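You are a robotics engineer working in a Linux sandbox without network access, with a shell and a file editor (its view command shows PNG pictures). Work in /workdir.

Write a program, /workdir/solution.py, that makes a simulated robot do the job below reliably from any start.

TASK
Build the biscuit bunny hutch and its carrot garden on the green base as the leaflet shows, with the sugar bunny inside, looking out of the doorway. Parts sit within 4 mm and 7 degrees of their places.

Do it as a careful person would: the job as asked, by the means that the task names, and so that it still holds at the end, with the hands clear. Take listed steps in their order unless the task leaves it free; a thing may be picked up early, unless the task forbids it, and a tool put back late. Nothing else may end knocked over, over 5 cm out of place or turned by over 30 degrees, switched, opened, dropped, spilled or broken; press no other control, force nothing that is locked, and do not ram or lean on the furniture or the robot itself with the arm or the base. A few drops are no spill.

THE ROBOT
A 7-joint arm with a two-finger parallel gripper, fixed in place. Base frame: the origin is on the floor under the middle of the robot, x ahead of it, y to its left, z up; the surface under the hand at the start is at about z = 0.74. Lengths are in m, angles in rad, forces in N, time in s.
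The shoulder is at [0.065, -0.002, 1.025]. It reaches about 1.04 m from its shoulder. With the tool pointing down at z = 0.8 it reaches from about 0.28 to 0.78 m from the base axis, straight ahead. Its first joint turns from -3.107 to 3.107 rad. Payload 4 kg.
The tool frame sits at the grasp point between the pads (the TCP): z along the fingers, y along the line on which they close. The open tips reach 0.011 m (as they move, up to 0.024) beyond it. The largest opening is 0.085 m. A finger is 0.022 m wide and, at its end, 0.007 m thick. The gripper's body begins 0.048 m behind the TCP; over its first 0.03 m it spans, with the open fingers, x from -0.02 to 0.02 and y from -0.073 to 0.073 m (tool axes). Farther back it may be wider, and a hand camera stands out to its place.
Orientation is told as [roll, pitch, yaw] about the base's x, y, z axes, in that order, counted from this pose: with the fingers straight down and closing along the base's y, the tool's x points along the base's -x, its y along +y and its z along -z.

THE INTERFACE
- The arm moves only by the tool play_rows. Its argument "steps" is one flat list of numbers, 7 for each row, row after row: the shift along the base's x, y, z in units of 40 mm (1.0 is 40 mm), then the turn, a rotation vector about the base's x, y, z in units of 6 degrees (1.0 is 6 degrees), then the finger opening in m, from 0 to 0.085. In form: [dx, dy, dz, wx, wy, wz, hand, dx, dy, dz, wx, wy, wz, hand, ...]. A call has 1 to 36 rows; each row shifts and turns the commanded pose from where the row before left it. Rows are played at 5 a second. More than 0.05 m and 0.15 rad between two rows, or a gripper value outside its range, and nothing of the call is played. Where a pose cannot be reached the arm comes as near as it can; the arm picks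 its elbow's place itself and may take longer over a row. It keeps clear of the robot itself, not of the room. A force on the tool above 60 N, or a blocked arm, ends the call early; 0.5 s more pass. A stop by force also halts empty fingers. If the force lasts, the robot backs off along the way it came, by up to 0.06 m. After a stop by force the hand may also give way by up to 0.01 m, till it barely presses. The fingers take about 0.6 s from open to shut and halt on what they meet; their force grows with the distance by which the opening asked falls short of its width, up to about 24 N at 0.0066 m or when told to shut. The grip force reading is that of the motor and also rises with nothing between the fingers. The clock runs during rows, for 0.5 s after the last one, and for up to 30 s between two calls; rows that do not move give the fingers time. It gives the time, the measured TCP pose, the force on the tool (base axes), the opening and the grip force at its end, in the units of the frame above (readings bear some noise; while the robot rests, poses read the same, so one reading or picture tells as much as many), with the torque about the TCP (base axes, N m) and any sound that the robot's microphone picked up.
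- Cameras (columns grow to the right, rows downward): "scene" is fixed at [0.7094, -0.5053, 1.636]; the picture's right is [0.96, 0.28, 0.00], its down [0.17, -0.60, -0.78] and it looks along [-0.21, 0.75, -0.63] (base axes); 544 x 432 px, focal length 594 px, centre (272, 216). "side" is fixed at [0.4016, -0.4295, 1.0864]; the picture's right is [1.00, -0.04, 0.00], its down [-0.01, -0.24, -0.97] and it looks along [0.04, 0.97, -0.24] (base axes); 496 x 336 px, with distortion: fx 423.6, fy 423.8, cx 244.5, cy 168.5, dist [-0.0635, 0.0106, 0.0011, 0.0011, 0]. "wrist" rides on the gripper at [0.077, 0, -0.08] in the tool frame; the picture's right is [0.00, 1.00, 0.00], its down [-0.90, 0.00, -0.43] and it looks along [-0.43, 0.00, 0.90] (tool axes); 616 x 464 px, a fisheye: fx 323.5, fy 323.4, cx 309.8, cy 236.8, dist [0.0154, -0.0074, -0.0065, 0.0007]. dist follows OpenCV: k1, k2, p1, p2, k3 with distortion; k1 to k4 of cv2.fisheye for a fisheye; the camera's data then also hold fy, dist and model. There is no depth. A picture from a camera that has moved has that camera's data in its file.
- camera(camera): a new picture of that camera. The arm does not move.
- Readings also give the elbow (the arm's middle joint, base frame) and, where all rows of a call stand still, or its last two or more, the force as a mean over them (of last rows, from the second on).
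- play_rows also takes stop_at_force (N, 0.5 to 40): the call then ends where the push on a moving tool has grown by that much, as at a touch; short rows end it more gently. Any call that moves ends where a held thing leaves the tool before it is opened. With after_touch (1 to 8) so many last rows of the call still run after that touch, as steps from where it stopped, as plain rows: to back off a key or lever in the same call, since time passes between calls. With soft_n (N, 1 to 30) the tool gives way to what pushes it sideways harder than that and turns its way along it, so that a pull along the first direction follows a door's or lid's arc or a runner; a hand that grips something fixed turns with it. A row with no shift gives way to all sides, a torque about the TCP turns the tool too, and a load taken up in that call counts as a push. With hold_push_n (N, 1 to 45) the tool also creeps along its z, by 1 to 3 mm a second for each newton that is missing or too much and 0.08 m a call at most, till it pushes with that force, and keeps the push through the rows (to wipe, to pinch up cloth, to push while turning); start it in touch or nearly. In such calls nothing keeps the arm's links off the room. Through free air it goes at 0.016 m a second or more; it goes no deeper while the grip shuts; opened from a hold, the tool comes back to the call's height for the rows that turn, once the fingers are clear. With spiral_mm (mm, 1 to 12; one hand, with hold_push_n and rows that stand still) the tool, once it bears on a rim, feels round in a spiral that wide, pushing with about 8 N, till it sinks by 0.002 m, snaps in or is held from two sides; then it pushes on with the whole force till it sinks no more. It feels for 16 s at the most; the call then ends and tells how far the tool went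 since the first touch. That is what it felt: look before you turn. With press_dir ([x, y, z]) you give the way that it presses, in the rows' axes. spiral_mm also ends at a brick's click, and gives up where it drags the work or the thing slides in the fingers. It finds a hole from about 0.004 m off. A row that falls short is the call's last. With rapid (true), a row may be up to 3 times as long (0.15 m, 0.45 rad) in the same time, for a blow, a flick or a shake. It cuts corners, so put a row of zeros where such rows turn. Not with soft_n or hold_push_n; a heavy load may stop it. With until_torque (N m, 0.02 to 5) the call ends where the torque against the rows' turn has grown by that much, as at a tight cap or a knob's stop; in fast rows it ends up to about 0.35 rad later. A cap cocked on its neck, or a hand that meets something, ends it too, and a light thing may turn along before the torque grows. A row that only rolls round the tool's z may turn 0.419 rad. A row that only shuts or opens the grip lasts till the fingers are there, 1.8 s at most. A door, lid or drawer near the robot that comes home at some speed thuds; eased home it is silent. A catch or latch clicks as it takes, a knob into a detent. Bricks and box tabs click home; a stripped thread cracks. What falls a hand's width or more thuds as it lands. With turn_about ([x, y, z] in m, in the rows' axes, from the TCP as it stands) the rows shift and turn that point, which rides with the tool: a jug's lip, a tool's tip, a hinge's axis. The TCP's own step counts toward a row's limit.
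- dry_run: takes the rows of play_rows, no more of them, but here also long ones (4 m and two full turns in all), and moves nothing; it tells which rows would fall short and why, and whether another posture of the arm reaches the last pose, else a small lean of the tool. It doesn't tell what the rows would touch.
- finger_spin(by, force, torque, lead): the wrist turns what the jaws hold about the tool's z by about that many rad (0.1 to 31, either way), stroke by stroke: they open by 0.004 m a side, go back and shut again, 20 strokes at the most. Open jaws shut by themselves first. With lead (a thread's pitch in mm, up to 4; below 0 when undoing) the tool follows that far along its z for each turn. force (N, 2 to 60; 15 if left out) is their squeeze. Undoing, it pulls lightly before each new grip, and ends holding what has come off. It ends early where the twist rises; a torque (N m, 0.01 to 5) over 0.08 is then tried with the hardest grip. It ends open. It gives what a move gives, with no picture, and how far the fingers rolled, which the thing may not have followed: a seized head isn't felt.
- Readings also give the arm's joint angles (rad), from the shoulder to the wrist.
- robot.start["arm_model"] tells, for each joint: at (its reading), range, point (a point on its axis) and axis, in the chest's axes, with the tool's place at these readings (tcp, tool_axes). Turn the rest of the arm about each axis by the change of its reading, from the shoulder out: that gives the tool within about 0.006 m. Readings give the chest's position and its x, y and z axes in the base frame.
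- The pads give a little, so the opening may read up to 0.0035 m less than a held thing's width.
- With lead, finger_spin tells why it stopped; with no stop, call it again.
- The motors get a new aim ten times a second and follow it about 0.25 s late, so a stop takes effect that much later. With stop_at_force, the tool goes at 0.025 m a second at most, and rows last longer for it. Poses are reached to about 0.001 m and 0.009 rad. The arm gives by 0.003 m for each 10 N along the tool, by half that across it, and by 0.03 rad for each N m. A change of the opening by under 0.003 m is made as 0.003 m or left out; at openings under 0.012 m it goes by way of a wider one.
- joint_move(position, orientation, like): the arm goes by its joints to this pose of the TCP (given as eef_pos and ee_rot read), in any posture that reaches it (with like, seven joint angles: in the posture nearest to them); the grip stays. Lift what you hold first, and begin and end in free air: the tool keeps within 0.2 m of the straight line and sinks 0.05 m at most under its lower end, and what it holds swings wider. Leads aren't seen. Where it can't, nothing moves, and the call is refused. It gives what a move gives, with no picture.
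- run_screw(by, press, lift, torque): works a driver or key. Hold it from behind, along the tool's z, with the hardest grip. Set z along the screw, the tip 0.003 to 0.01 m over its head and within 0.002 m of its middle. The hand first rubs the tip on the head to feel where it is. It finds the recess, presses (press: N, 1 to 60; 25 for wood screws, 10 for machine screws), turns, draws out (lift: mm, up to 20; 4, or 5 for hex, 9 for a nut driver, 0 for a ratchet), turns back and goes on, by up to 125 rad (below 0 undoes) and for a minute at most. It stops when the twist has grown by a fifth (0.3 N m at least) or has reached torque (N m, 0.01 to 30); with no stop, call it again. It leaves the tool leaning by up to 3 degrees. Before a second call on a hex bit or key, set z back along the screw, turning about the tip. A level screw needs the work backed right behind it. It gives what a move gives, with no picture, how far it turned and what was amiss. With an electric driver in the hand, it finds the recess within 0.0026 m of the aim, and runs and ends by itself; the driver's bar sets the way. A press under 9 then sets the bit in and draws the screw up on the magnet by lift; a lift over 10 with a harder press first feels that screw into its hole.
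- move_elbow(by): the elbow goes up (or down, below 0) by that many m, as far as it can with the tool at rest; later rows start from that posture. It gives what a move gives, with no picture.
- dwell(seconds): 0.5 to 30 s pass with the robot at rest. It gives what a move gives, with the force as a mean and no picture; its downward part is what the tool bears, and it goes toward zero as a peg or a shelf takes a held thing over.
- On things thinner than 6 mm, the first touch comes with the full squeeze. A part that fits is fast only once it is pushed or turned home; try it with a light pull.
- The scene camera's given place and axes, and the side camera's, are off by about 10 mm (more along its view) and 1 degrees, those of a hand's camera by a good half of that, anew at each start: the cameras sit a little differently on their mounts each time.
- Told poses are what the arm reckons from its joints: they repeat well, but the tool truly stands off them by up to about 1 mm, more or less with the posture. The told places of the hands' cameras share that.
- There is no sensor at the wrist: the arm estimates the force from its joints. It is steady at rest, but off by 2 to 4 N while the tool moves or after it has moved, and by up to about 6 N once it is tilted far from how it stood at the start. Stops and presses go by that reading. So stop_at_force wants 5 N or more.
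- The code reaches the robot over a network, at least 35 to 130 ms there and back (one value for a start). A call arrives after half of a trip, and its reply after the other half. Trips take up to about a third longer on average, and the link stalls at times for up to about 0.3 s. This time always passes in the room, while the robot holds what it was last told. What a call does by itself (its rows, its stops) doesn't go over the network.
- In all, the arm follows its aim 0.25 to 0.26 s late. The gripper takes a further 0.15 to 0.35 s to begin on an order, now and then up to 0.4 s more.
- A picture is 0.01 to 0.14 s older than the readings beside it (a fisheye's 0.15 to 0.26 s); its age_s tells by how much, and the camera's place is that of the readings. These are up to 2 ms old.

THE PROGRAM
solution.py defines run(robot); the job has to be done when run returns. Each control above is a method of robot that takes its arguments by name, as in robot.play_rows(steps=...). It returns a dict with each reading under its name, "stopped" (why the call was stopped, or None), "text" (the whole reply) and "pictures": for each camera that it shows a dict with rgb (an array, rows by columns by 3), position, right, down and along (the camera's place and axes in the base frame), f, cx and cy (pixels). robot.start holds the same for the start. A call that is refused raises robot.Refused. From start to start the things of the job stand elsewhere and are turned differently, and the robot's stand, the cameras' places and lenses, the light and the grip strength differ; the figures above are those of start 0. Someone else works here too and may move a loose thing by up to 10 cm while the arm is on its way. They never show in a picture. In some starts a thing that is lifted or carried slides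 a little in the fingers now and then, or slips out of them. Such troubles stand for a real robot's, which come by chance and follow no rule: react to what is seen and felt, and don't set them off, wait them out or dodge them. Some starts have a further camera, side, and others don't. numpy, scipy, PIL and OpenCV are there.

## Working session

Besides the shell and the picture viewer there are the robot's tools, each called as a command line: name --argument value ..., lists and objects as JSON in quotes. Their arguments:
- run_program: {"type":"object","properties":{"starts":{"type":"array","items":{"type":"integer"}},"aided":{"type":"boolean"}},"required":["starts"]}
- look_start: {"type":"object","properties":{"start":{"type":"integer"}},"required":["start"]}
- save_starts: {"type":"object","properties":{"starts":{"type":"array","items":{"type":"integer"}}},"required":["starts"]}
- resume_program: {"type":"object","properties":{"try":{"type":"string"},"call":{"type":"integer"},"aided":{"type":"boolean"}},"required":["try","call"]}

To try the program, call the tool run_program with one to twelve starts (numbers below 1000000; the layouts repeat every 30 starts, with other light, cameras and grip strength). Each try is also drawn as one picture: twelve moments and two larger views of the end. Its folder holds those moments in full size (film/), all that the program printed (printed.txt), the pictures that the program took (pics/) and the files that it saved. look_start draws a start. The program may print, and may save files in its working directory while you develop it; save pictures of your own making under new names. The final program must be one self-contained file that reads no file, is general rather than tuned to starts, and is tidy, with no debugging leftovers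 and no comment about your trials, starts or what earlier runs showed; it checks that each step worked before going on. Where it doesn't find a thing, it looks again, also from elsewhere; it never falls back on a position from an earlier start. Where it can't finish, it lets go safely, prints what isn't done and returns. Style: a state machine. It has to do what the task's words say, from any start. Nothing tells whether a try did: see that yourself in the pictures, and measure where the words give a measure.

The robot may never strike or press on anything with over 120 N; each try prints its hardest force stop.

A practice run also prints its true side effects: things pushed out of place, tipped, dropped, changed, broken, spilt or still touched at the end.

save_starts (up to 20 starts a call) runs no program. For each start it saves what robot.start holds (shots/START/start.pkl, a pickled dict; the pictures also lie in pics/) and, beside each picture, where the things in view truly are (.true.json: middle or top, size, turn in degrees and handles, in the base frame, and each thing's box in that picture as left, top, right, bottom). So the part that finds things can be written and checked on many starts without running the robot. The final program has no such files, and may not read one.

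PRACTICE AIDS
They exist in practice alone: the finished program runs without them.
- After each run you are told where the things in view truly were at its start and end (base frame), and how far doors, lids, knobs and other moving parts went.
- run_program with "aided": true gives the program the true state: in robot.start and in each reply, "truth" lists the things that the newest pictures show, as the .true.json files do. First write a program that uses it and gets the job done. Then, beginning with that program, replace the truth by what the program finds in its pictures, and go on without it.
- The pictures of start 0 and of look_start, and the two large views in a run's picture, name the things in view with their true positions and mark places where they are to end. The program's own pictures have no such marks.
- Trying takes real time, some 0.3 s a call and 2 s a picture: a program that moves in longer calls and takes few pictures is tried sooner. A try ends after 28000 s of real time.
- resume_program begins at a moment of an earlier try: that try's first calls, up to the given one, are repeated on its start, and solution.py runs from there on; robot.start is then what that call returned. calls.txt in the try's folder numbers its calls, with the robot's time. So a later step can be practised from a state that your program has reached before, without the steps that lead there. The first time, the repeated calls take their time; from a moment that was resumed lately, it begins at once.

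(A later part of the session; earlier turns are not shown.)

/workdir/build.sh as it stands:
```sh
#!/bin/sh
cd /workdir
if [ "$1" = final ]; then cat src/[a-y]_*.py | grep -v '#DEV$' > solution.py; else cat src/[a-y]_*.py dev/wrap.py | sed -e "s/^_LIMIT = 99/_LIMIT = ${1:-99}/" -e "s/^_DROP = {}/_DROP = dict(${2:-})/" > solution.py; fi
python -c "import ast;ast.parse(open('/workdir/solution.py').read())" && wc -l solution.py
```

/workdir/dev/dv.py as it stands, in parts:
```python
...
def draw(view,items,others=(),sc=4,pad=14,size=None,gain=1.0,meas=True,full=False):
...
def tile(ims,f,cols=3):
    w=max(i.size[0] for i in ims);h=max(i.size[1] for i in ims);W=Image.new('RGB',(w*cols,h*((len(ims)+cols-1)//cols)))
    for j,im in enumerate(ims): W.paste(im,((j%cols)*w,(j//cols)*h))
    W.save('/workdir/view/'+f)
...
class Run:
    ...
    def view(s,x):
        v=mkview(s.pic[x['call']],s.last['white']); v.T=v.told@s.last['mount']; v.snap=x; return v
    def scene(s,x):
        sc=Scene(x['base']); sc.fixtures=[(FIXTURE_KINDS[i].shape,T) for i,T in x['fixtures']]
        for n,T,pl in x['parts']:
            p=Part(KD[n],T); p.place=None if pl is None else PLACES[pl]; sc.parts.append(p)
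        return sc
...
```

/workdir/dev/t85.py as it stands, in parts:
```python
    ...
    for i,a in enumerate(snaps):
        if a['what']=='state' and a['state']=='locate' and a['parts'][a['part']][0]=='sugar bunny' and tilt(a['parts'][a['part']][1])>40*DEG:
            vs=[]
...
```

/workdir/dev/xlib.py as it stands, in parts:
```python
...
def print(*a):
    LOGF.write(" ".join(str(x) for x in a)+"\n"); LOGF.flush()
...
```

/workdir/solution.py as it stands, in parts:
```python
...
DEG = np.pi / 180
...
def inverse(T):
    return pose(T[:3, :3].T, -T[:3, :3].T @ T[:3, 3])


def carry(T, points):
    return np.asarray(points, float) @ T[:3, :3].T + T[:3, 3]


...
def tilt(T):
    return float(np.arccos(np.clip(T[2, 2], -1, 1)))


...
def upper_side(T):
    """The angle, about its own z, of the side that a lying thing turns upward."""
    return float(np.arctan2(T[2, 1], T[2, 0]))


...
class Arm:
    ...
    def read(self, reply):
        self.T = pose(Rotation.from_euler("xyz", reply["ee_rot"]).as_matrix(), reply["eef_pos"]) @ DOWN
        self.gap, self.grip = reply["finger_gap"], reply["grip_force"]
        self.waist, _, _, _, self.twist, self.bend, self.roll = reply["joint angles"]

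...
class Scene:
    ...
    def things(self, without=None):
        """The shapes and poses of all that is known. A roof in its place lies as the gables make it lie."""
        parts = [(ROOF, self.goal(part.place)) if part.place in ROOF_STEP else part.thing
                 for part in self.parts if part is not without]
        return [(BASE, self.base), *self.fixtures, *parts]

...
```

```bash
cd /workdir; ./build.sh final; P=$(ls runs | tail -1 | cut -c1-3); for d in runs/${P}_*; do echo "== $d"; grep -h "plan \|SETBACK\|REFUSED\|off the\|Error\|fit " $d/dev.txt | sed 's/sugar bunny/B/; s/fit  bunny/f/; s/\[[^]]*\] err//; s/  */ /g; s/ lean.*//; s/SETBACK/SB/' | cut -c1-70 | tr '\n' ';' | cut -c1-1500; echo; done
```

```text
2454 solution.py
== runs/037_start0
 f 0.46 0.41 [ 0. -1. 1.] y-1 t62/63 face 0.0; plan 1.6+0.5 to the bunny slant 52/10; f 0.45 0.36 [ 0. -1. 1.] y-1 t62/63 face 0.0; SB the fingers have no room; plan 0.6+0.6 to a free spot slant 32/30; f 0.42 0.30 [ 0. -1. 1.] y-1 t62/63 face 0.0; SB the B is not yet in its place; f 0.63 0.55 [ 0. -1. 1.] y-0 t1/0 face 1.7; plan 0.0+0.0 to the bunny slant 1/0; f 0.62 0.57 [ 0. -1. 1.] y0 t1/0 face 3.0; SB forced: the held thing left the tool; f 0.46 0.31 [-1. 1. 2.] y42 t92/97 face 0.0; SB the B cannot be taken; SB there is no B to be had; f 0.43 0.34 [-1. 1. 2.] y42 t91/97 face 0.0; SB the B cannot be taken; SB there is no B to be had; f 0.44 0.31 [-1. 1. 2.] y41 t91/97 face 0.0; SB the B cannot be taken; SB there is no B to be had; f 0.44 0.34 [-1. 1. 2.] y42 t91/97 face 0.0; SB the B cannot be taken; SB there is no B to be had; f 0.46 0.36 [-1. 1. 2.] y42 t91/97 face 0.0; SB the B cannot be taken; SB there is no B to be had; f 0.42 0.33 [-1. 1. 2.] y41 t89/97 face 0.0; SB the B cannot be taken; SB there is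 no B to be had; f 0.45 0.34 [-1. 1. 2.] y41 t90/97 face 0.0; SB the B cannot be taken; SB there is no B to be had; f 0.43 0.33 [-1. 1. 2.] y42 t90/97 face 0.0; SB the B cannot be taken; SB there is no B to be had; f 0.43 0.39 [0. 0. 1.] y35 t96/97 face 0.0; SB the B cannot be taken; SB there is no B to be had; f 0.45 0.36 [-1. 1. 2.] y41 t90/97 face 0.0; SB the B cannot be taken; SB there is no B to be had; f 0.45 0.34 [-1. 1. 2.] y42 t91/97 face 0.0; SB the B cannot be 

== runs/037_start13
 f 0.55 0.49 [ 0. -1. 0.] y2 t1/0 face 2.1; plan 0.0+0.0 to the bunny slant 1/0; f 0.57 0.61 [ 0. -1. 0.] y1 t1/0 face 2.1; SB forced: the held thing left the tool; f 0.52 0.50 [ 1. 1. -1.] y2 t99/98 face 1.0; plan 1.1+0.5 to a free spot slant 49/30; f 0.52 0.53 [ 1. 1. -1.] y3 t99/98 face 1.4; SB stopped in row 7: the held thing left the tool; the commanded pose; f 0.57 0.58 [1. 1. 0.] y-2 t98/99 face 0.9; plan 1.2+0.5 to a free spot slant 48/30; f 0.58 0.60 [1. 1. 0.] y-4 t98/99 face 1.0; SB the B is not yet in its place; f 0.15 0.08 [-2. -6. 2.] y-24 t20/0 face 1.2; SB the B is not where it was; f 0.32 0.20 [0. 0. 1.] y-2 t1/0 face 2.4; plan 0.0+0.0 to the bunny slant 1/0; f 0.34 0.34 [1. 0. 1.] y-0 t1/0 face 4.1; f 0.57 0.57 [1. 2. 0.] y-1 t0/0 face 3.1; off the bunny [0.1 2. 0.1 1.4];

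== runs/037_start22
 f 0.50 0.46 [ 1. -1. 1.] y0 t1/0 face 2.4; plan 0.0+0.0 to the bunny slant 1/0; f 0.50 0.47 [ 1. -1. 1.] y0 t1/0 face 4.1; SB forced: the held thing left the tool; f 0.52 0.44 [1. 0. 0.] y-2 t49/49 face 3.0; plan 0.5+1.1 to the bunny slant 29/20; f 0.45 0.15 [1. 0. 0.] y-2 t49/49 face 2.9; f 0.53 0.56 [1. 1. 0.] y-0 t1/0 face 1.3; off the bunny [0.2 0.3 0.3 6.2]; off the bunny [0.5 0.3 0.5 6.8]; SB the bunny is off its place; f 0.46 0.36 [1. 1. 1.] y-2 t0/0 face 1.5; off the bunny [0.8 0.5 0.5 4.2];

== runs/037_start26
 f 0.57 0.52 [-1. 0. 1.] y1 t0/0 face 1.9; plan 0.0+0.0 to the bunny slant 0/0; f 0.58 0.58 [-1. 0. 1.] y0 t0/0 face 3.3; SB forced: the held thing left the tool; f 0.58 0.49 [ 0. -1. -1.] y-1 t101/100 face 0.0; plan 0.1+0.1 to a free spot slant 10/10; f 0.62 0.69 [ 0. -1. 0.] y-1 t100/100 face 0.0; SB the B is not yet in its place; f 0.75 0.75 [ 0. -1. 0.] y0 t99/100 face 0.0; plan 1.2+0.5 to a free spot slant 49/30; f 0.77 0.78 [ 0. -1. 0.] y0 t99/100 face 0.0; SB the B is not yet in its place; f 0.16 0.10 [-10. -1. 5.] y-8 t39/0 face 0.8; plan 0.6+0.5 to the bunny slant 32/10; f 0.16 0.18 [-13. -2. 8.] y-6 t38/0 face 0.7; SB the fingers did not get the part; f 0.14 0.10 [14. 22. -7.] y-92 t63/0 face -0.0; SB the B is not where it was; f 0.33 0.31 [0. 1. 0.] y0 t1/0 face 1.3; plan 0.0+0.0 to the bunny slant 1/0; f 0.33 0.28 [0. 1. 1.] y-1 t0/0 face 1.3; f 0.57 0.56 [1. 0. 1.] y-2 t0/0 face 1.5; off the bunny [0.3 0.1 0.8 0.7];

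== runs/037_start28
 f 0.54 0.63 [0. 0. 1.] y-1 t0/0 face 2.0; plan 0.0+0.0 to the bunny slant 0/0; f 0.54 0.53 [0. 0. 1.] y-2 t0/0 face 3.2; SB forced: the held thing left the tool; f 0.48 0.41 [0. 1. 1.] y1 t1/0 face 1.3; plan 0.0+0.0 to the bunny slant 1/0; f 0.43 0.31 [0. 1. 1.] y1 t1/0 face 2.0; f 0.61 0.66 [1. 1. 1.] y-1 t1/0 face 2.9; off the bunny [ 0.1 -0.4 1. 1.7];

== runs/037_start7
 f 0.48 0.46 [ 1. 1. -1.] y-2 t73/73 face 2.9; plan 0.9+0.6 to a free spot slant 30/32; f 0.49 0.51 [ 1. 1. -1.] y-1 t74/73 face 4.2; SB the fingers have no room; plan 0.4+0.9 to a free spot slant 25/30; f 0.49 0.46 [1. 1. 0.] y-1 t74/73 face 5.4; SB the B is not yet in its place; f 0.36 0.41 [-4. 1. 1.] y18 t12/0 face 0.9; plan 0.1+0.0 to the bunny slant 12/0; f 0.58 0.58 [-1. 0. 2.] y-0 t0/0 face 3.0; SB the fingers have no room; plan 0.0+0.0 to the bunny slant 0/0; f 0.60 0.62 [-1. 0. 2.] y-0 t1/0 face 4.7; SB stopped in row 8: the held thing left the tool; the commanded pose; f 0.59 0.60 [-1. 0. 1.] y-1 t0/0 face 2.0; plan 0.0+0.0 to the bunny slant 0/0; f 0.59 0.58 [-2. 0. 1.] y-0 t0/0 face 3.6; f 0.54 0.53 [1. 1. 1.] y-0 t1/0 face 2.8; off the bunny [-0.5 1.2 -0.2 0.8];
```

```bash
cd /workdir; md5sum solution.py; export OMP_NUM_THREADS=1; cat > dev/t88.py <<'E'
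exec(open('/workdir/dev/dv.py').read())
R=Run('037_start0'); S=R.snaps
idx=[i for i,x in enumerate(S) if x['what']=='state' and x['state']=='approach']
i=idx[3]; a=S[i]; sc=R.scene(a); p=sc.parts[a['part']]; B=inverse(sc.base)
print((carry(B,p.centre)*1e3).round(),tilt(p.T)/DEG,upper_side(p.T)/DEG,(B@p.T)[:3,2])
vs=[R.view(x) for x in S[i-3:i]]
tile([draw(v,[p.thing],sc.things(p),pad=70,size=420) for v in vs],'b.png',3)
E
python3 dev/t88.py
```

```text
09c319eee9b27fe4f9a6b21a1886ebdb  solution.py
[-148.  -50.   14.] 91.9335559006312 100.40486680720338 [-0.39  0.92 -0.03]
```

View /workdir/view/b.png

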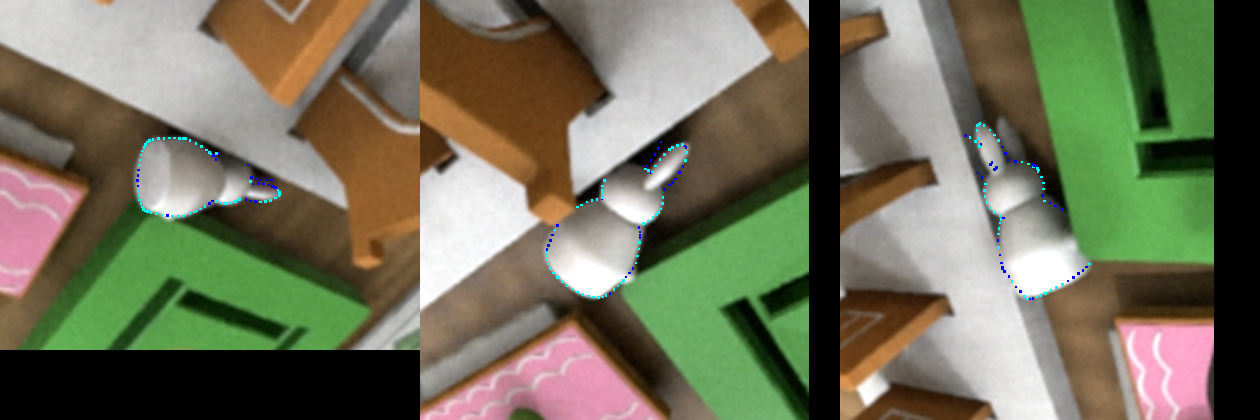

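```bash
cd /workdir && ls && wc -l src/* && md5sum solution.py && cat build.sh && ls dev | tr '\n' ' '
```

```text
__pycache__
build.sh
dev
pics
runs
shots
solution.py
src
start0
tools_truth.py
view
   256 src/a_geometry.py
   114 src/b_models.py
   308 src/c_vision.py
    51 src/d_search.py
   420 src/e_parts.py
   202 src/f_arm.py
   364 src/g_kit.py
   302 src/h_planner.py
   449 src/i_job.py
  2466 total
09c319eee9b27fe4f9a6b21a1886ebdb  solution.py
#!/bin/sh
cd /workdir
if [ "$1" = final ]; then cat src/[a-y]_*.py | grep -v '#DEV$' > solution.py; else cat src/[a-y]_*.py dev/wrap.py | sed -e "s/^_LIMIT = 99/_LIMIT = ${1:-99}/" -e "s/^_DROP = {}/_DROP = dict(${2:-})/" > solution.py; fi
python -c "import ast;ast.parse(open('/workdir/solution.py').read())" && wc -l solution.py
cal007.pkl calls.py camlib.py chk.py col.pkl dv.py ed.py falls.pkl final_v1.py hand.py lay.py models.py ov.sh probe1.py rect.py routes.pkl sheet.py show.sh slides.py slip.py slips.py src_v1 stats.py t1.py t10.py t11.py t12.py t13.py t14.py t15.py t16.py t17.py t18.py t19.py t2.py t20.py t21.py t22.py t23.py t24.py t25.py t26.py t27.py t28.py t3.py t30.py t31.py t32.py t33.py t4.py t40.py t41.py t5.py t50.py t51.py t52.py t53.py t54.py t55.py t56.py t57.py t58.py t59.py t6.py t60.py t61.py t62.py t63.py t64.py t65.py t66.py t67.py t68.py t69.py t7.py t70.py t8.py t80.py t81.py t82.py t83.py t84.py t85.py t86.py t87.py t88.py t9.py wrap.py x1.py x2.py x3.py x4.py x5.py x6.py x7.py xlib.py 
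```

```bash
cd /workdir && cat src/g_kit.py
```

```text
# ---------------------------------------------------------------------------------------------
# The parts, how they are held, and where the leaflet puts them
# ---------------------------------------------------------------------------------------------

class Grasp:
    """A way to hold a part: the tool's pose in the part's frame, the width that the pads meet, and the squeeze."""

    def __init__(self, T, width, squeeze, cost):
        self.T, self.width, self.squeeze, self.cost = T, width, squeeze, cost


def grasps(point, width, squeeze, bites, pitches, spins=((0, 0),), lying=False, frame=pose()):
    """Ways to hold a part (mm, degrees).

    The pads close on a point, from any of the spins about a frame's z (each with a cost) and with
    the fingers at any of the pitches. They reach beyond that point by one of the bites: with their
    tips or, on a part that lies, with their lowest corners.
    The opening asked lies under the part's width by the squeeze: brittle parts get little.
    """
    found = []
    for (spin, cost), pitch, bite in itertools.product(spins, pitches, bites):
        cost += abs(abs(pitch) - abs(pitches[0])) / 120 + (bites[0] - bite) / 15 + lying
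        aside, angle = 0.0, pitch * DEG
        if lying and pitch % 90:
            bite /= abs(np.sin(angle)) + abs(np.cos(angle))
            aside = (bite - 11) * np.sign(np.sin(2 * angle))
        T = (shift(*np.multiply(point, MM)) @ frame @ turn(z=spin * DEG) @ turn(y=angle) @ DOWN
             @ shift(aside * MM, 0, bite * MM - tip_reach(width * MM)))
        found.append(Grasp(T, width * MM, squeeze * MM, cost))
    return found


HALF, ROUND = range(0, 180, 10), range(0, 360, 15)
LEVEL, SLOTTED = (8, 8, 0.5, 0.2, 0.2, 3), (6, 6, 1, 8, 1, 8)
PITCHES = (0, -10, 10, -20, 20, -30, 30, -40, 40, -50, 50)
LYING_PITCHES = [side * pitch for pitch in (50, 40, 60, 70, 90, 110, 130) for side in (1, -1)]
HALF_TURNS = [pose(), turn(z=np.pi)]
ALL_TURNS = [turn(z=spin * DEG) for spin in ROUND]
PANEL_FALLS = ([(90, ROUND), (90, ROUND, -12)]
               + [(lean, ROUND, 0, spin) for lean in (75, 55, 35, 10) for spin in (0, 90, 180, 270)])


def panel_kind(name, shape, count, ways, sort=PanelKind):
    return sort(name, shape, count, [(shape.colours[0], None, 0)], [(0, HALF, 10)], SLOTTED, 0.3, 0.28,
                PANEL_FALLS, HALF_TURNS, ways)


def edge_grasps(points, width, pitches=LYING_PITCHES, cost=0, frame=pose(), bites=(1.9,)):
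    """Ways to take a part that lies flat by two edges, closing along a frame's x; the first point is the best."""
    return [grasp for i, point in enumerate(points)
            for grasp in grasps(point, width, 3, bites, pitches, [(90, cost + i / 5)], True, frame)]


def end_grasps(xs, height, pitches=(90, 70, 110, 55, 125), bites=(1.9,), skews=(0,)):
    """Ways to take a part that lies by its foot and its top, only to move it elsewhere."""
    return [grasp for skew in skews for grasp in edge_grasps([(x, 0, height / 2) for x in xs], height, pitches,
                                                             1 + abs(skew) / 12, turn(y=(90 + skew) * DEG), bites)]


def corner_grasps(x, z, width, pitches):
    """Ways to pinch a corner of a panel that stands on a side edge or on its head."""
    return [grasp for side in (1, -1)
            for grasp in grasps((side * x, 0, z), width, 4, (7,), np.multiply(side, pitches), [(0, 1.5)])]


GABLE_GRASPS = grasps((0, 0, 80), 6.5, 4, (10, 7), PITCHES)
DOORWAY_GABLES = panel_kind("doorway gable", DOORWAY_GABLE, 1,
                            GABLE_GRASPS + edge_grasps([(31.25, 0, 32), (-31.25, 0, 32)], 25.5), DoorwayKind)
WINDOW_GABLES = panel_kind("window gable", WINDOW_GABLE, 1, GABLE_GRASPS)
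WALLS = panel_kind("biscuit wall", WALL, 2, grasps((0, 0, 50), 6.8, 4, (10, 7, 4), PITCHES)
                   + corner_grasps(19, 49, 6.8, (45, 35, 60, 90)) + corner_grasps(19, 10, 6.8, (135, 115, 90, 160))
                   + edge_grasps([(0, 0, z) for z in (32, 44, 16)], 57.5)
                   + end_grasps((0, -12, 12, -23, 23), 59.2), WallKind)
FENCES = panel_kind("sugar fence", FENCE, 3, grasps((0, 0, 27), 7, 4, (7, 4), PITCHES)
                    + corner_grasps(27, 26, 7, (45, 35, 60, 90))
                    + edge_grasps([(0, 0, 21), (0, 0, 11)], 71.4) + end_grasps((0, -12, 12, -24, 24), 37), FenceKind)
ROOF_FALLS = ([(lean, ROUND) for lean in (18, 36, 65, 130, 160)]
              + [(0, ROUND, 0, spin) for spin in (18, 36, 70, 100, 130, 155)])
KNOB_SPINS = [(spin, (spin % 90 > 0) / 5) for spin in ROUND[:12]]
ROOF_GRASPS = (grasps((0, 0, 15), 14.7, 2.4, (6, 4, 2), PITCHES[:5], KNOB_SPINS)
               + [grasp for spin in (0, 15, 45, 90, 135, 165) for grasp in
                  grasps((0, 0, 15), 14.7, 2.4, (6,), (45, 25, 8), [(0, 0.5)], True,
                         turn(z=spin * DEG) @ turn(y=-90 * DEG))]
               + [grasp for aslant in (0, -15, 15) for grasp in
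                  edge_grasps([(0, 34, 3), (0, 0, 3)], 53.2, LYING_PITCHES + [25, -25], 1 + abs(aslant) / 15,
                              turn(y=aslant * DEG) @ turn(x=-90 * DEG))])
ROOFS = RoofKind("biscuit roof", ROOF, 2, [("pink", None, 0), ("leaf", [(0, 0, 15)], 0.5)], [(0, HALF)],
                 (6, 6, 5, 8, 8, 8), 0.3, 0.13, ROOF_FALLS, HALF_TURNS, ROOF_GRASPS)
ROLLS = RollKind("wafer roll", ROLL, 1, [("rings", [(0, 0, z) for z in range(-40, 41, 5)], 0)],
                 [(90, range(0, 180, 6))], (6, 6, 6, 8, 8, 1), 0.15, 0.25, [(78, ROUND), (60, ROUND), (40, ROUND)],
                 [spin @ flip for spin in ALL_TURNS for flip in (pose(), turn(x=np.pi))],
                 grasps((0, 0, 0), 12.4, 0.8, (3, 2), (90, 80, 100, 70, 110))
                 + grasps((0, 0, 24), 12.4, 0.8, (3, 2, 0.5), (90, 70, 110), [(0, 1.5)]))
CARROTS = CarrotKind("marzipan carrot", CARROT, 4, [("orange", None, 0), ("leaf", [(0, 0, 42)], 0.5)],
                     [(0, [0]), (88, ROUND), (60, ROUND)], (5, 5, 3, 1, 1, 0.1), 0.1, 0.25,
                     [(30, ROUND), (115, ROUND)], ALL_TURNS,
                     grasps((0, 0, 28), 14.8, 3, (6, 3, 0), PITCHES)
                     + grasps((0, 0, 27), 14.8, 3, (5.5, 4), LYING_PITCHES, lying=True)
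                     + grasps((0, 0, 11), 12, 3, (5.5, 4), (90, 110, 130), [(0, 1)], True)
                     + end_grasps((0, -4, 4, -7, 7), 47, (90,), (5, 2), (0, -7, 7, -14, 14)))
BUNNY_SPINS = [(spin, np.cos(spin * DEG) ** 4 + (spin > 180) / 4) for spin in ROUND]
BUNNIES = BunnyKind("sugar bunny", BUNNY, 1, [("sugar", core(BUNNY, "white") / MM, 0)],
                    [(0, [0]), (90, ROUND), (65, ROUND)], (6, 6, 2, 1, 1, 15), 0.3, 0.13,
                    [(35, ROUND), (110, ROUND)], [pose()],
                    grasps((0, 0, 11), 26.3, 3, (3.5, 2), PITCHES, BUNNY_SPINS)
                    + grasps((0, 0, 12), 26.3, 3, (7,), LYING_PITCHES, BUNNY_SPINS, True)
                    + grasps((0, 0, 11), 26.3, 3, (2, -1), (90, 70, 110), [(spin, 3) for spin in range(0, 360, 10)]))
PANEL_KINDS = [DOORWAY_GABLES, WINDOW_GABLES, WALLS, FENCES]
PART_KINDS = [*PANEL_KINDS, ROOFS, ROLLS, CARROTS, BUNNIES]


def is_slotted(kind, T):
    """Whether a part is a panel that stands as it does in a slot."""
    return kind in PANEL_KINDS and tilt(T) < SLOT_LEAN


def along(outline, height, spacing=15):
    """Points along an open outline at one height."""
    return [(*point, height) for a, b in zip(outline, outline[1:])
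            for point in np.linspace(a, b, int(length(np.subtract(b, a)) / spacing) + 1, endpoint=False)]


def rack_kind(name, width, depth, height):
    shape = Shape([Solid(slab(rounded(width, depth, 4), 0, height), "white")], spacing=5 * MM, flat=True)
    inner, outer = (rectangle(0, 0, width + more, depth + more) for more in (-10, 16))
    signs = [("white", along(inner + inner[:1], height), 0), ("wood", along(outer + outer[:1], height), 0.2)]
    return Kind(name, shape, 1, signs, [(0, range(0, 180, 3))], LEVEL)


TRAY = rack_kind("tray", 270, 104, 5)
FIXTURE_KINDS = [
    Kind("leaflet", LEAFLET, 1, [("white", along([(-204, 4), (204, 4)], 7), 0),
                                 ("wood", along([(-222, 40), (-222, -9), (222, -9), (222, 40)], 0), 0)],
         [(0, range(-12, 13, 2))], LEVEL),
    rack_kind("wall rack", 126, 200, 14), rack_kind("fence rack", 110, 210, 14), TRAY,
    Kind("bottle", BOTTLE, 4, [("sugar", lathe([(12, 68), (0, 88)], 8), 0), ("wood", lathe([(26, 72)], 12), 0.3)],
         [(0, [0])], LEVEL, least=0.17)]


class Part:
    """A part that has been found, and the place that it has been put in, if any.

    bumps: the directions in which the fingers met something on their way to it
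    """

    def __init__(self, kind, T):
        self.kind, self.T, self.place, self.views, self.bumps = kind, T, None, [], []
        self.is_stuck = self.was_doubted = False

    @property
    def thing(self):
        return self.kind.shape, self.T

    @property
    def centre(self):
        return self.kind.centre(self.T)

    @property
    def is_askew(self):
        """Whether it lies or leans, or rests on something else."""
        return abs(tilt(self.T) - tilt(self.kind.rests[0][0])) > (3 if self.kind is ROOFS else 12) * DEG


class Place:
    """Where a part goes in the base's frame, and how deep (mm) it sits there in a slot or a hole."""

    def __init__(self, name, kind, position, depth, rotation=pose()):
        self.name, self.kind, self.depth = name, kind, depth * MM
        self.T = shift(*np.multiply(position, MM)) @ rotation


ACROSS = turn(z=90 * DEG)
STEPS = [
    [Place("the bunny", BUNNIES, (-60, -5, 10), 6)],
    [Place("the window gable", WINDOW_GABLES, (-60, 37, 4), 12)],
    [Place("a side wall", WALLS, (x, 0, 4), 12, ACROSS) for x in (-99, -21)],
    [Place("the doorway gable", DOORWAY_GABLES, (-60, -37, 4), 12)],
    [Place("a roof", ROOFS, (-60 + 24.4 * side, 0, 85.3), 0, turn(y=side * SLOPE)) for side in (-1, 1)],
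    [Place("the wafer roll", ROLLS, (-60, 0, 108.8), 0, turn(x=90 * DEG) @ ACROSS)],
    [Place("a carrot", CARROTS, (x, y, 4), 12) for x in (40, 80) for y in (19, -19)],
    [Place("a fence", FENCES, (62, 50, 4), 12), Place("a fence", FENCES, (112, 0, 4), 12, ACROSS),
     Place("a fence", FENCES, (62, -50, 4), 12)],
]
PLACES = [place for step in STEPS for place in step]
ROOF_STEP, FENCE_STEP = STEPS[4], STEPS[7]
ON_HUTCH = STEPS[4] + STEPS[5]
# The slots in which a wall or a fence may stand for a while, to be taken up with another grasp
SPARE_SLOTS = [Place("a spare slot", kind, (0, 0, 0), 12, slot.T) for kind in (WALLS, FENCES) for slot in FENCE_STEP]


def block(xs, ys, zs, flat=False):
    return Shape([Solid(box(xs, ys, zs), "wood")], spacing=0.1, flat=flat)


IN_PLACE, SEATED = (2, 2, 1.5, 5, 5, 10) * MM_DEG, (0.3, 0.3, 0.3, 0.5, 0.5, 0.5) * MM_DEG
BASE_DRIFT = (1, 1, 0.2, 0.05, 0.05, 0.3) * MM_DEG
NEAR_ENOUGH, TRUE_ENOUGH = 3.2 * MM, 5.5 * DEG
WORK_AREA = (-0.44, -0.28), (0.56, 0.25)
# Nearer to the robot than this, along the base's y, a part that slips out may bounce off the table
BRINK = -0.14
TABLE_TOP = block((-600, 800), (-400, 400), (-100, 0), flat=True)
OUT_OF_BOUNDS = [(block((-700, -455), (-400, 400), (0, 800)), pose()),
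                 (block((-600, 800), (255, 500), (0, 800)), pose()),
                 (block((485, 800), (-400, 400), (0, 102)), pose()), (LEAFLET, shift(0.65, 0.075))]
UNSEEN = [(block((-400, 600), (-260, 250), (0, 100)), pose()),
          (LEAFLET, shift(-0.05, 0.08)), (LEAFLET, shift(0.07, 0.08))]


class Scene:
    """What is known of the table: the base, the things around it, and the parts.

    stages: where parts have been set down on their way since one last got to its place
    refuted: for each kind, the points where a close look found none
    """

    def __init__(self, base):
        self.base, self.fixtures, self.parts, self.stages = base, [], [], []
        self.refuted = {kind: [] for kind in PART_KINDS}

    def things(self, without=None):
        """The shapes and poses of all that is known. A roof in its place lies as the gables make it lie."""
        parts = [(ROOF, self.goal(part.place)) if part.place in ROOF_STEP else part.thing
                 for part in self.parts if part is not without]
        return [(BASE, self.base), *self.fixtures, *parts]

    def without(self, part):
        scene = Scene(self.base)
        scene.fixtures, scene.parts = self.fixtures, [other for other in self.parts if other is not part]
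        return scene

    def on_base(self, things):
        return [(shape, self.base @ T) for shape, T in things]

    def obstacles(self, without=None):
        """All that the hand keeps clear of; before the first survey, all room that things may take up."""
        unseen = [] if self.fixtures else UNSEEN
        return self.things(without) + self.on_base([(TABLE_TOP, pose()), *OUT_OF_BOUNDS, *unseen])

    def part_at(self, place):
        return next((part for part in self.parts if part.place is place), None)

    def goal(self, place):
        """The pose for a place. What lies on the hutch goes by where the gables stand in their slots."""
        gables = [self.part_at(step[0]) for step in (STEPS[1], STEPS[3])]
        if place not in ON_HUTCH or None in gables:
            return self.base @ place.T
        back, front = (carry(inverse(self.base @ gable.place.T) @ gable.T, (0, 0, 0.07))[0] for gable in gables)
        ridge = (-60 * MM, 0, 0)
        return self.base @ shift((back + front) / 2) @ turned_about(place.T, ridge, UP * (front - back) / (74 * MM))

    def visits(self, stage):
        """How often a part has lately been set down much as this stage would have it."""
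        moves = [offset(other.T, stage.T) for other in self.stages if other.kind is stage.kind]
        return sum(length(move[:3]) < 50 * MM and length(move[3:]) < 35 * DEG for move in moves)

    def lying_over(self, place):
        """The topmost of the parts that lie on the hutch and have to come off before a place can be worked at."""
        later = {other.kind for other in PLACES[PLACES.index(place):]} - {place.kind}
        over = [part for part in self.parts if part.kind in later and part.centre[2] > TABLE + 75 * MM]
        return max(over, key=lambda part: part.centre[2], default=None)

    def is_in_place(self, part, place):
        """Whether a part is in a place, well within what the task allows."""
        goal, kind = self.base @ place.T, part.kind
        misses = [inverse(goal @ twin) @ part.T for twin in kind.twins]
        angle = min(tilt(miss) if kind.is_round else length(rotation_vector(miss)) for miss in misses)
        _off(self, part, place, goal, angle)  #DEV
        return length(part.centre - kind.centre(goal)) < NEAR_ENOUGH and angle < TRUE_ENOUGH

    def confirm(self, part, play=None):
        """Fits a part to its views; tells whether they, and the last one above all, show it there."""
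        kind, others = part.kind, self.things(part)
        T, share = kind.search(part.T, part.views, others, play)
        last, extent = agreement(kind.shape, T, part.views[-1:], others)
        _confirmed(self, part, T, share, last)  #DEV
        if part.place is None:
            in_last = 1.5 * last > kind.least or extent < 60
            seen = share > kind.least and in_last and kind.is_evident(T, part.views, share)
        else:
            seen = share > 0.7 * kind.least
        if seen:
            part.T = T
        return seen

    def doubtful(self, views):
        """The parts that these views should show in their places, and don't. Under the roof nothing shows or stirs."""
        doubts, covered = [], {step[0].kind for step in STEPS[:4] if any(map(self.part_at, ROOF_STEP))}
        for part in self.parts:
            others = self.things(part)
            if part.place is not None and part.kind not in covered and agreement(*part.thing, views, others)[1] > 200:
                part.views = sorted(views, key=lambda view: agreement(*part.thing, [view], others)[1])[-4:]
                if not (self.confirm(part, IN_PLACE) and self.is_in_place(part, part.place)):
                    doubts.append(part)
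        return doubts

    def examine(self, part):
        """Fits a part that was put in its place to its views: there, unless it clearly fits better some other way."""
        kind, others = part.kind, self.things(part)
        goal = min((self.goal(part.place) @ twin for twin in kind.twins), key=lambda T: length(offset(T, part.T)[3:]))
        T, share = kind.refine(goal, part.views, others, SEATED)
        fits = [(T, 1.2 * share)]
        fits += [kind.refine(start, part.views, others) for start in [part.T, *kind.near_misses(goal)]]
        T, share = max(fits, key=lambda found: found[1])
        _note("   examine %.2f %.2f" % (fits[0][1], max(s for _, s in fits[1:])), _r(offset(goal, T)), _true(part, T))  #DEV
        if share > 0.7 * kind.least:
            part.T = T
        return share > 0.7 * kind.least

    def move_base(self, base):
        for part in self.parts:
            if part.place is not None:
                part.T = base @ inverse(self.base) @ part.T
        self.base = base

    def confirm_base(self, views, load=None):
        """Fits the base to fresh views; tells whether they show it where it was."""
        others = self.things(load)[1:]
        base = fit(BASE, self.base, views, BASE_DRIFT, others, (6, 4, 3, 2))
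        share = agreement(BASE, base, views, others)
        _note("   base %.2f %d" % share, _r(offset(self.base, base)))  #DEV
        if share[0] > 0.2:
            self.move_base(base)
        return share[0] > 0.2

    def find_base_again(self, views):
        """Follows the base if it has been moved."""
        if not self.confirm_base(views):
            sightings = [spot_base(view, self.base[:3, 3], 0.3, 3 * MM) for view in views[:4]]
            base = max(sightings, key=lambda found: found[0])[1]
            self.move_base(fit(BASE, base, views, LEVEL * MM_DEG, reaches=(16, 16, 10, 6, 4, 3, 2)))

    def missing(self):
        """For each kind of part, how many have not been found."""
        return {kind: kind.count - sum(part.kind is kind for part in self.parts) for kind in PART_KINDS}

    def take_stock(self, views, load=None):
        """Finds the fixtures and the loose parts anew: first those that clearly rest as usual, then the others."""
        volume = whole = Volume(self.base, *WORK_AREA, views)
        loose = [part for part in self.parts if part.place is None and part is not load]
        self.parts = [part for part in self.parts if part not in loose]
        # The bottles hide one another, so those that have been seen are kept.
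        self.fixtures = [thing for thing in self.fixtures if thing[0] is BOTTLE]
        for kind in FIXTURE_KINDS:
            self.fixtures += [(kind.shape, T) for T, _ in recognise(volume, kind, kind.count, views, self.things(load))]
        for fallen in (False, True):
            wanted = [(kind, count) for kind, count in self.missing().items() if count]
            if fallen and wanted:
                volume = Volume(self.base, *WORK_AREA, views, [part.thing for part in self.parts if part is not load])
            for kind, count in wanted:
                crowd = self.on_base(OUT_OF_BOUNDS)
                if kind is BUNNIES:
                    crowd += [part.thing for part in self.parts if part.kind in PANEL_KINDS and part.place is None]
                goals = [self.goal(place) for place in PLACES if place.kind is kind and not self.part_at(place)]
                hints = [part.T for part in loose if part.kind is kind]
                if fallen:
                    goals = [T for goal in goals for T in kind.near_misses(goal)]
                    hints = [T for hint in hints for T in kind.variants(hint)]
                hints = [(whole.score_at(kind, T), T) for T in goals + hints]
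                found = recognise(volume, kind, count, views, self.things(load), crowd, hints,
                                  self.refuted[kind], fallen)
                self.parts += [Part(kind, T) for T, share in found
                               if fallen or (share > kind.clear and kind.is_evident(T, views, share))]
```

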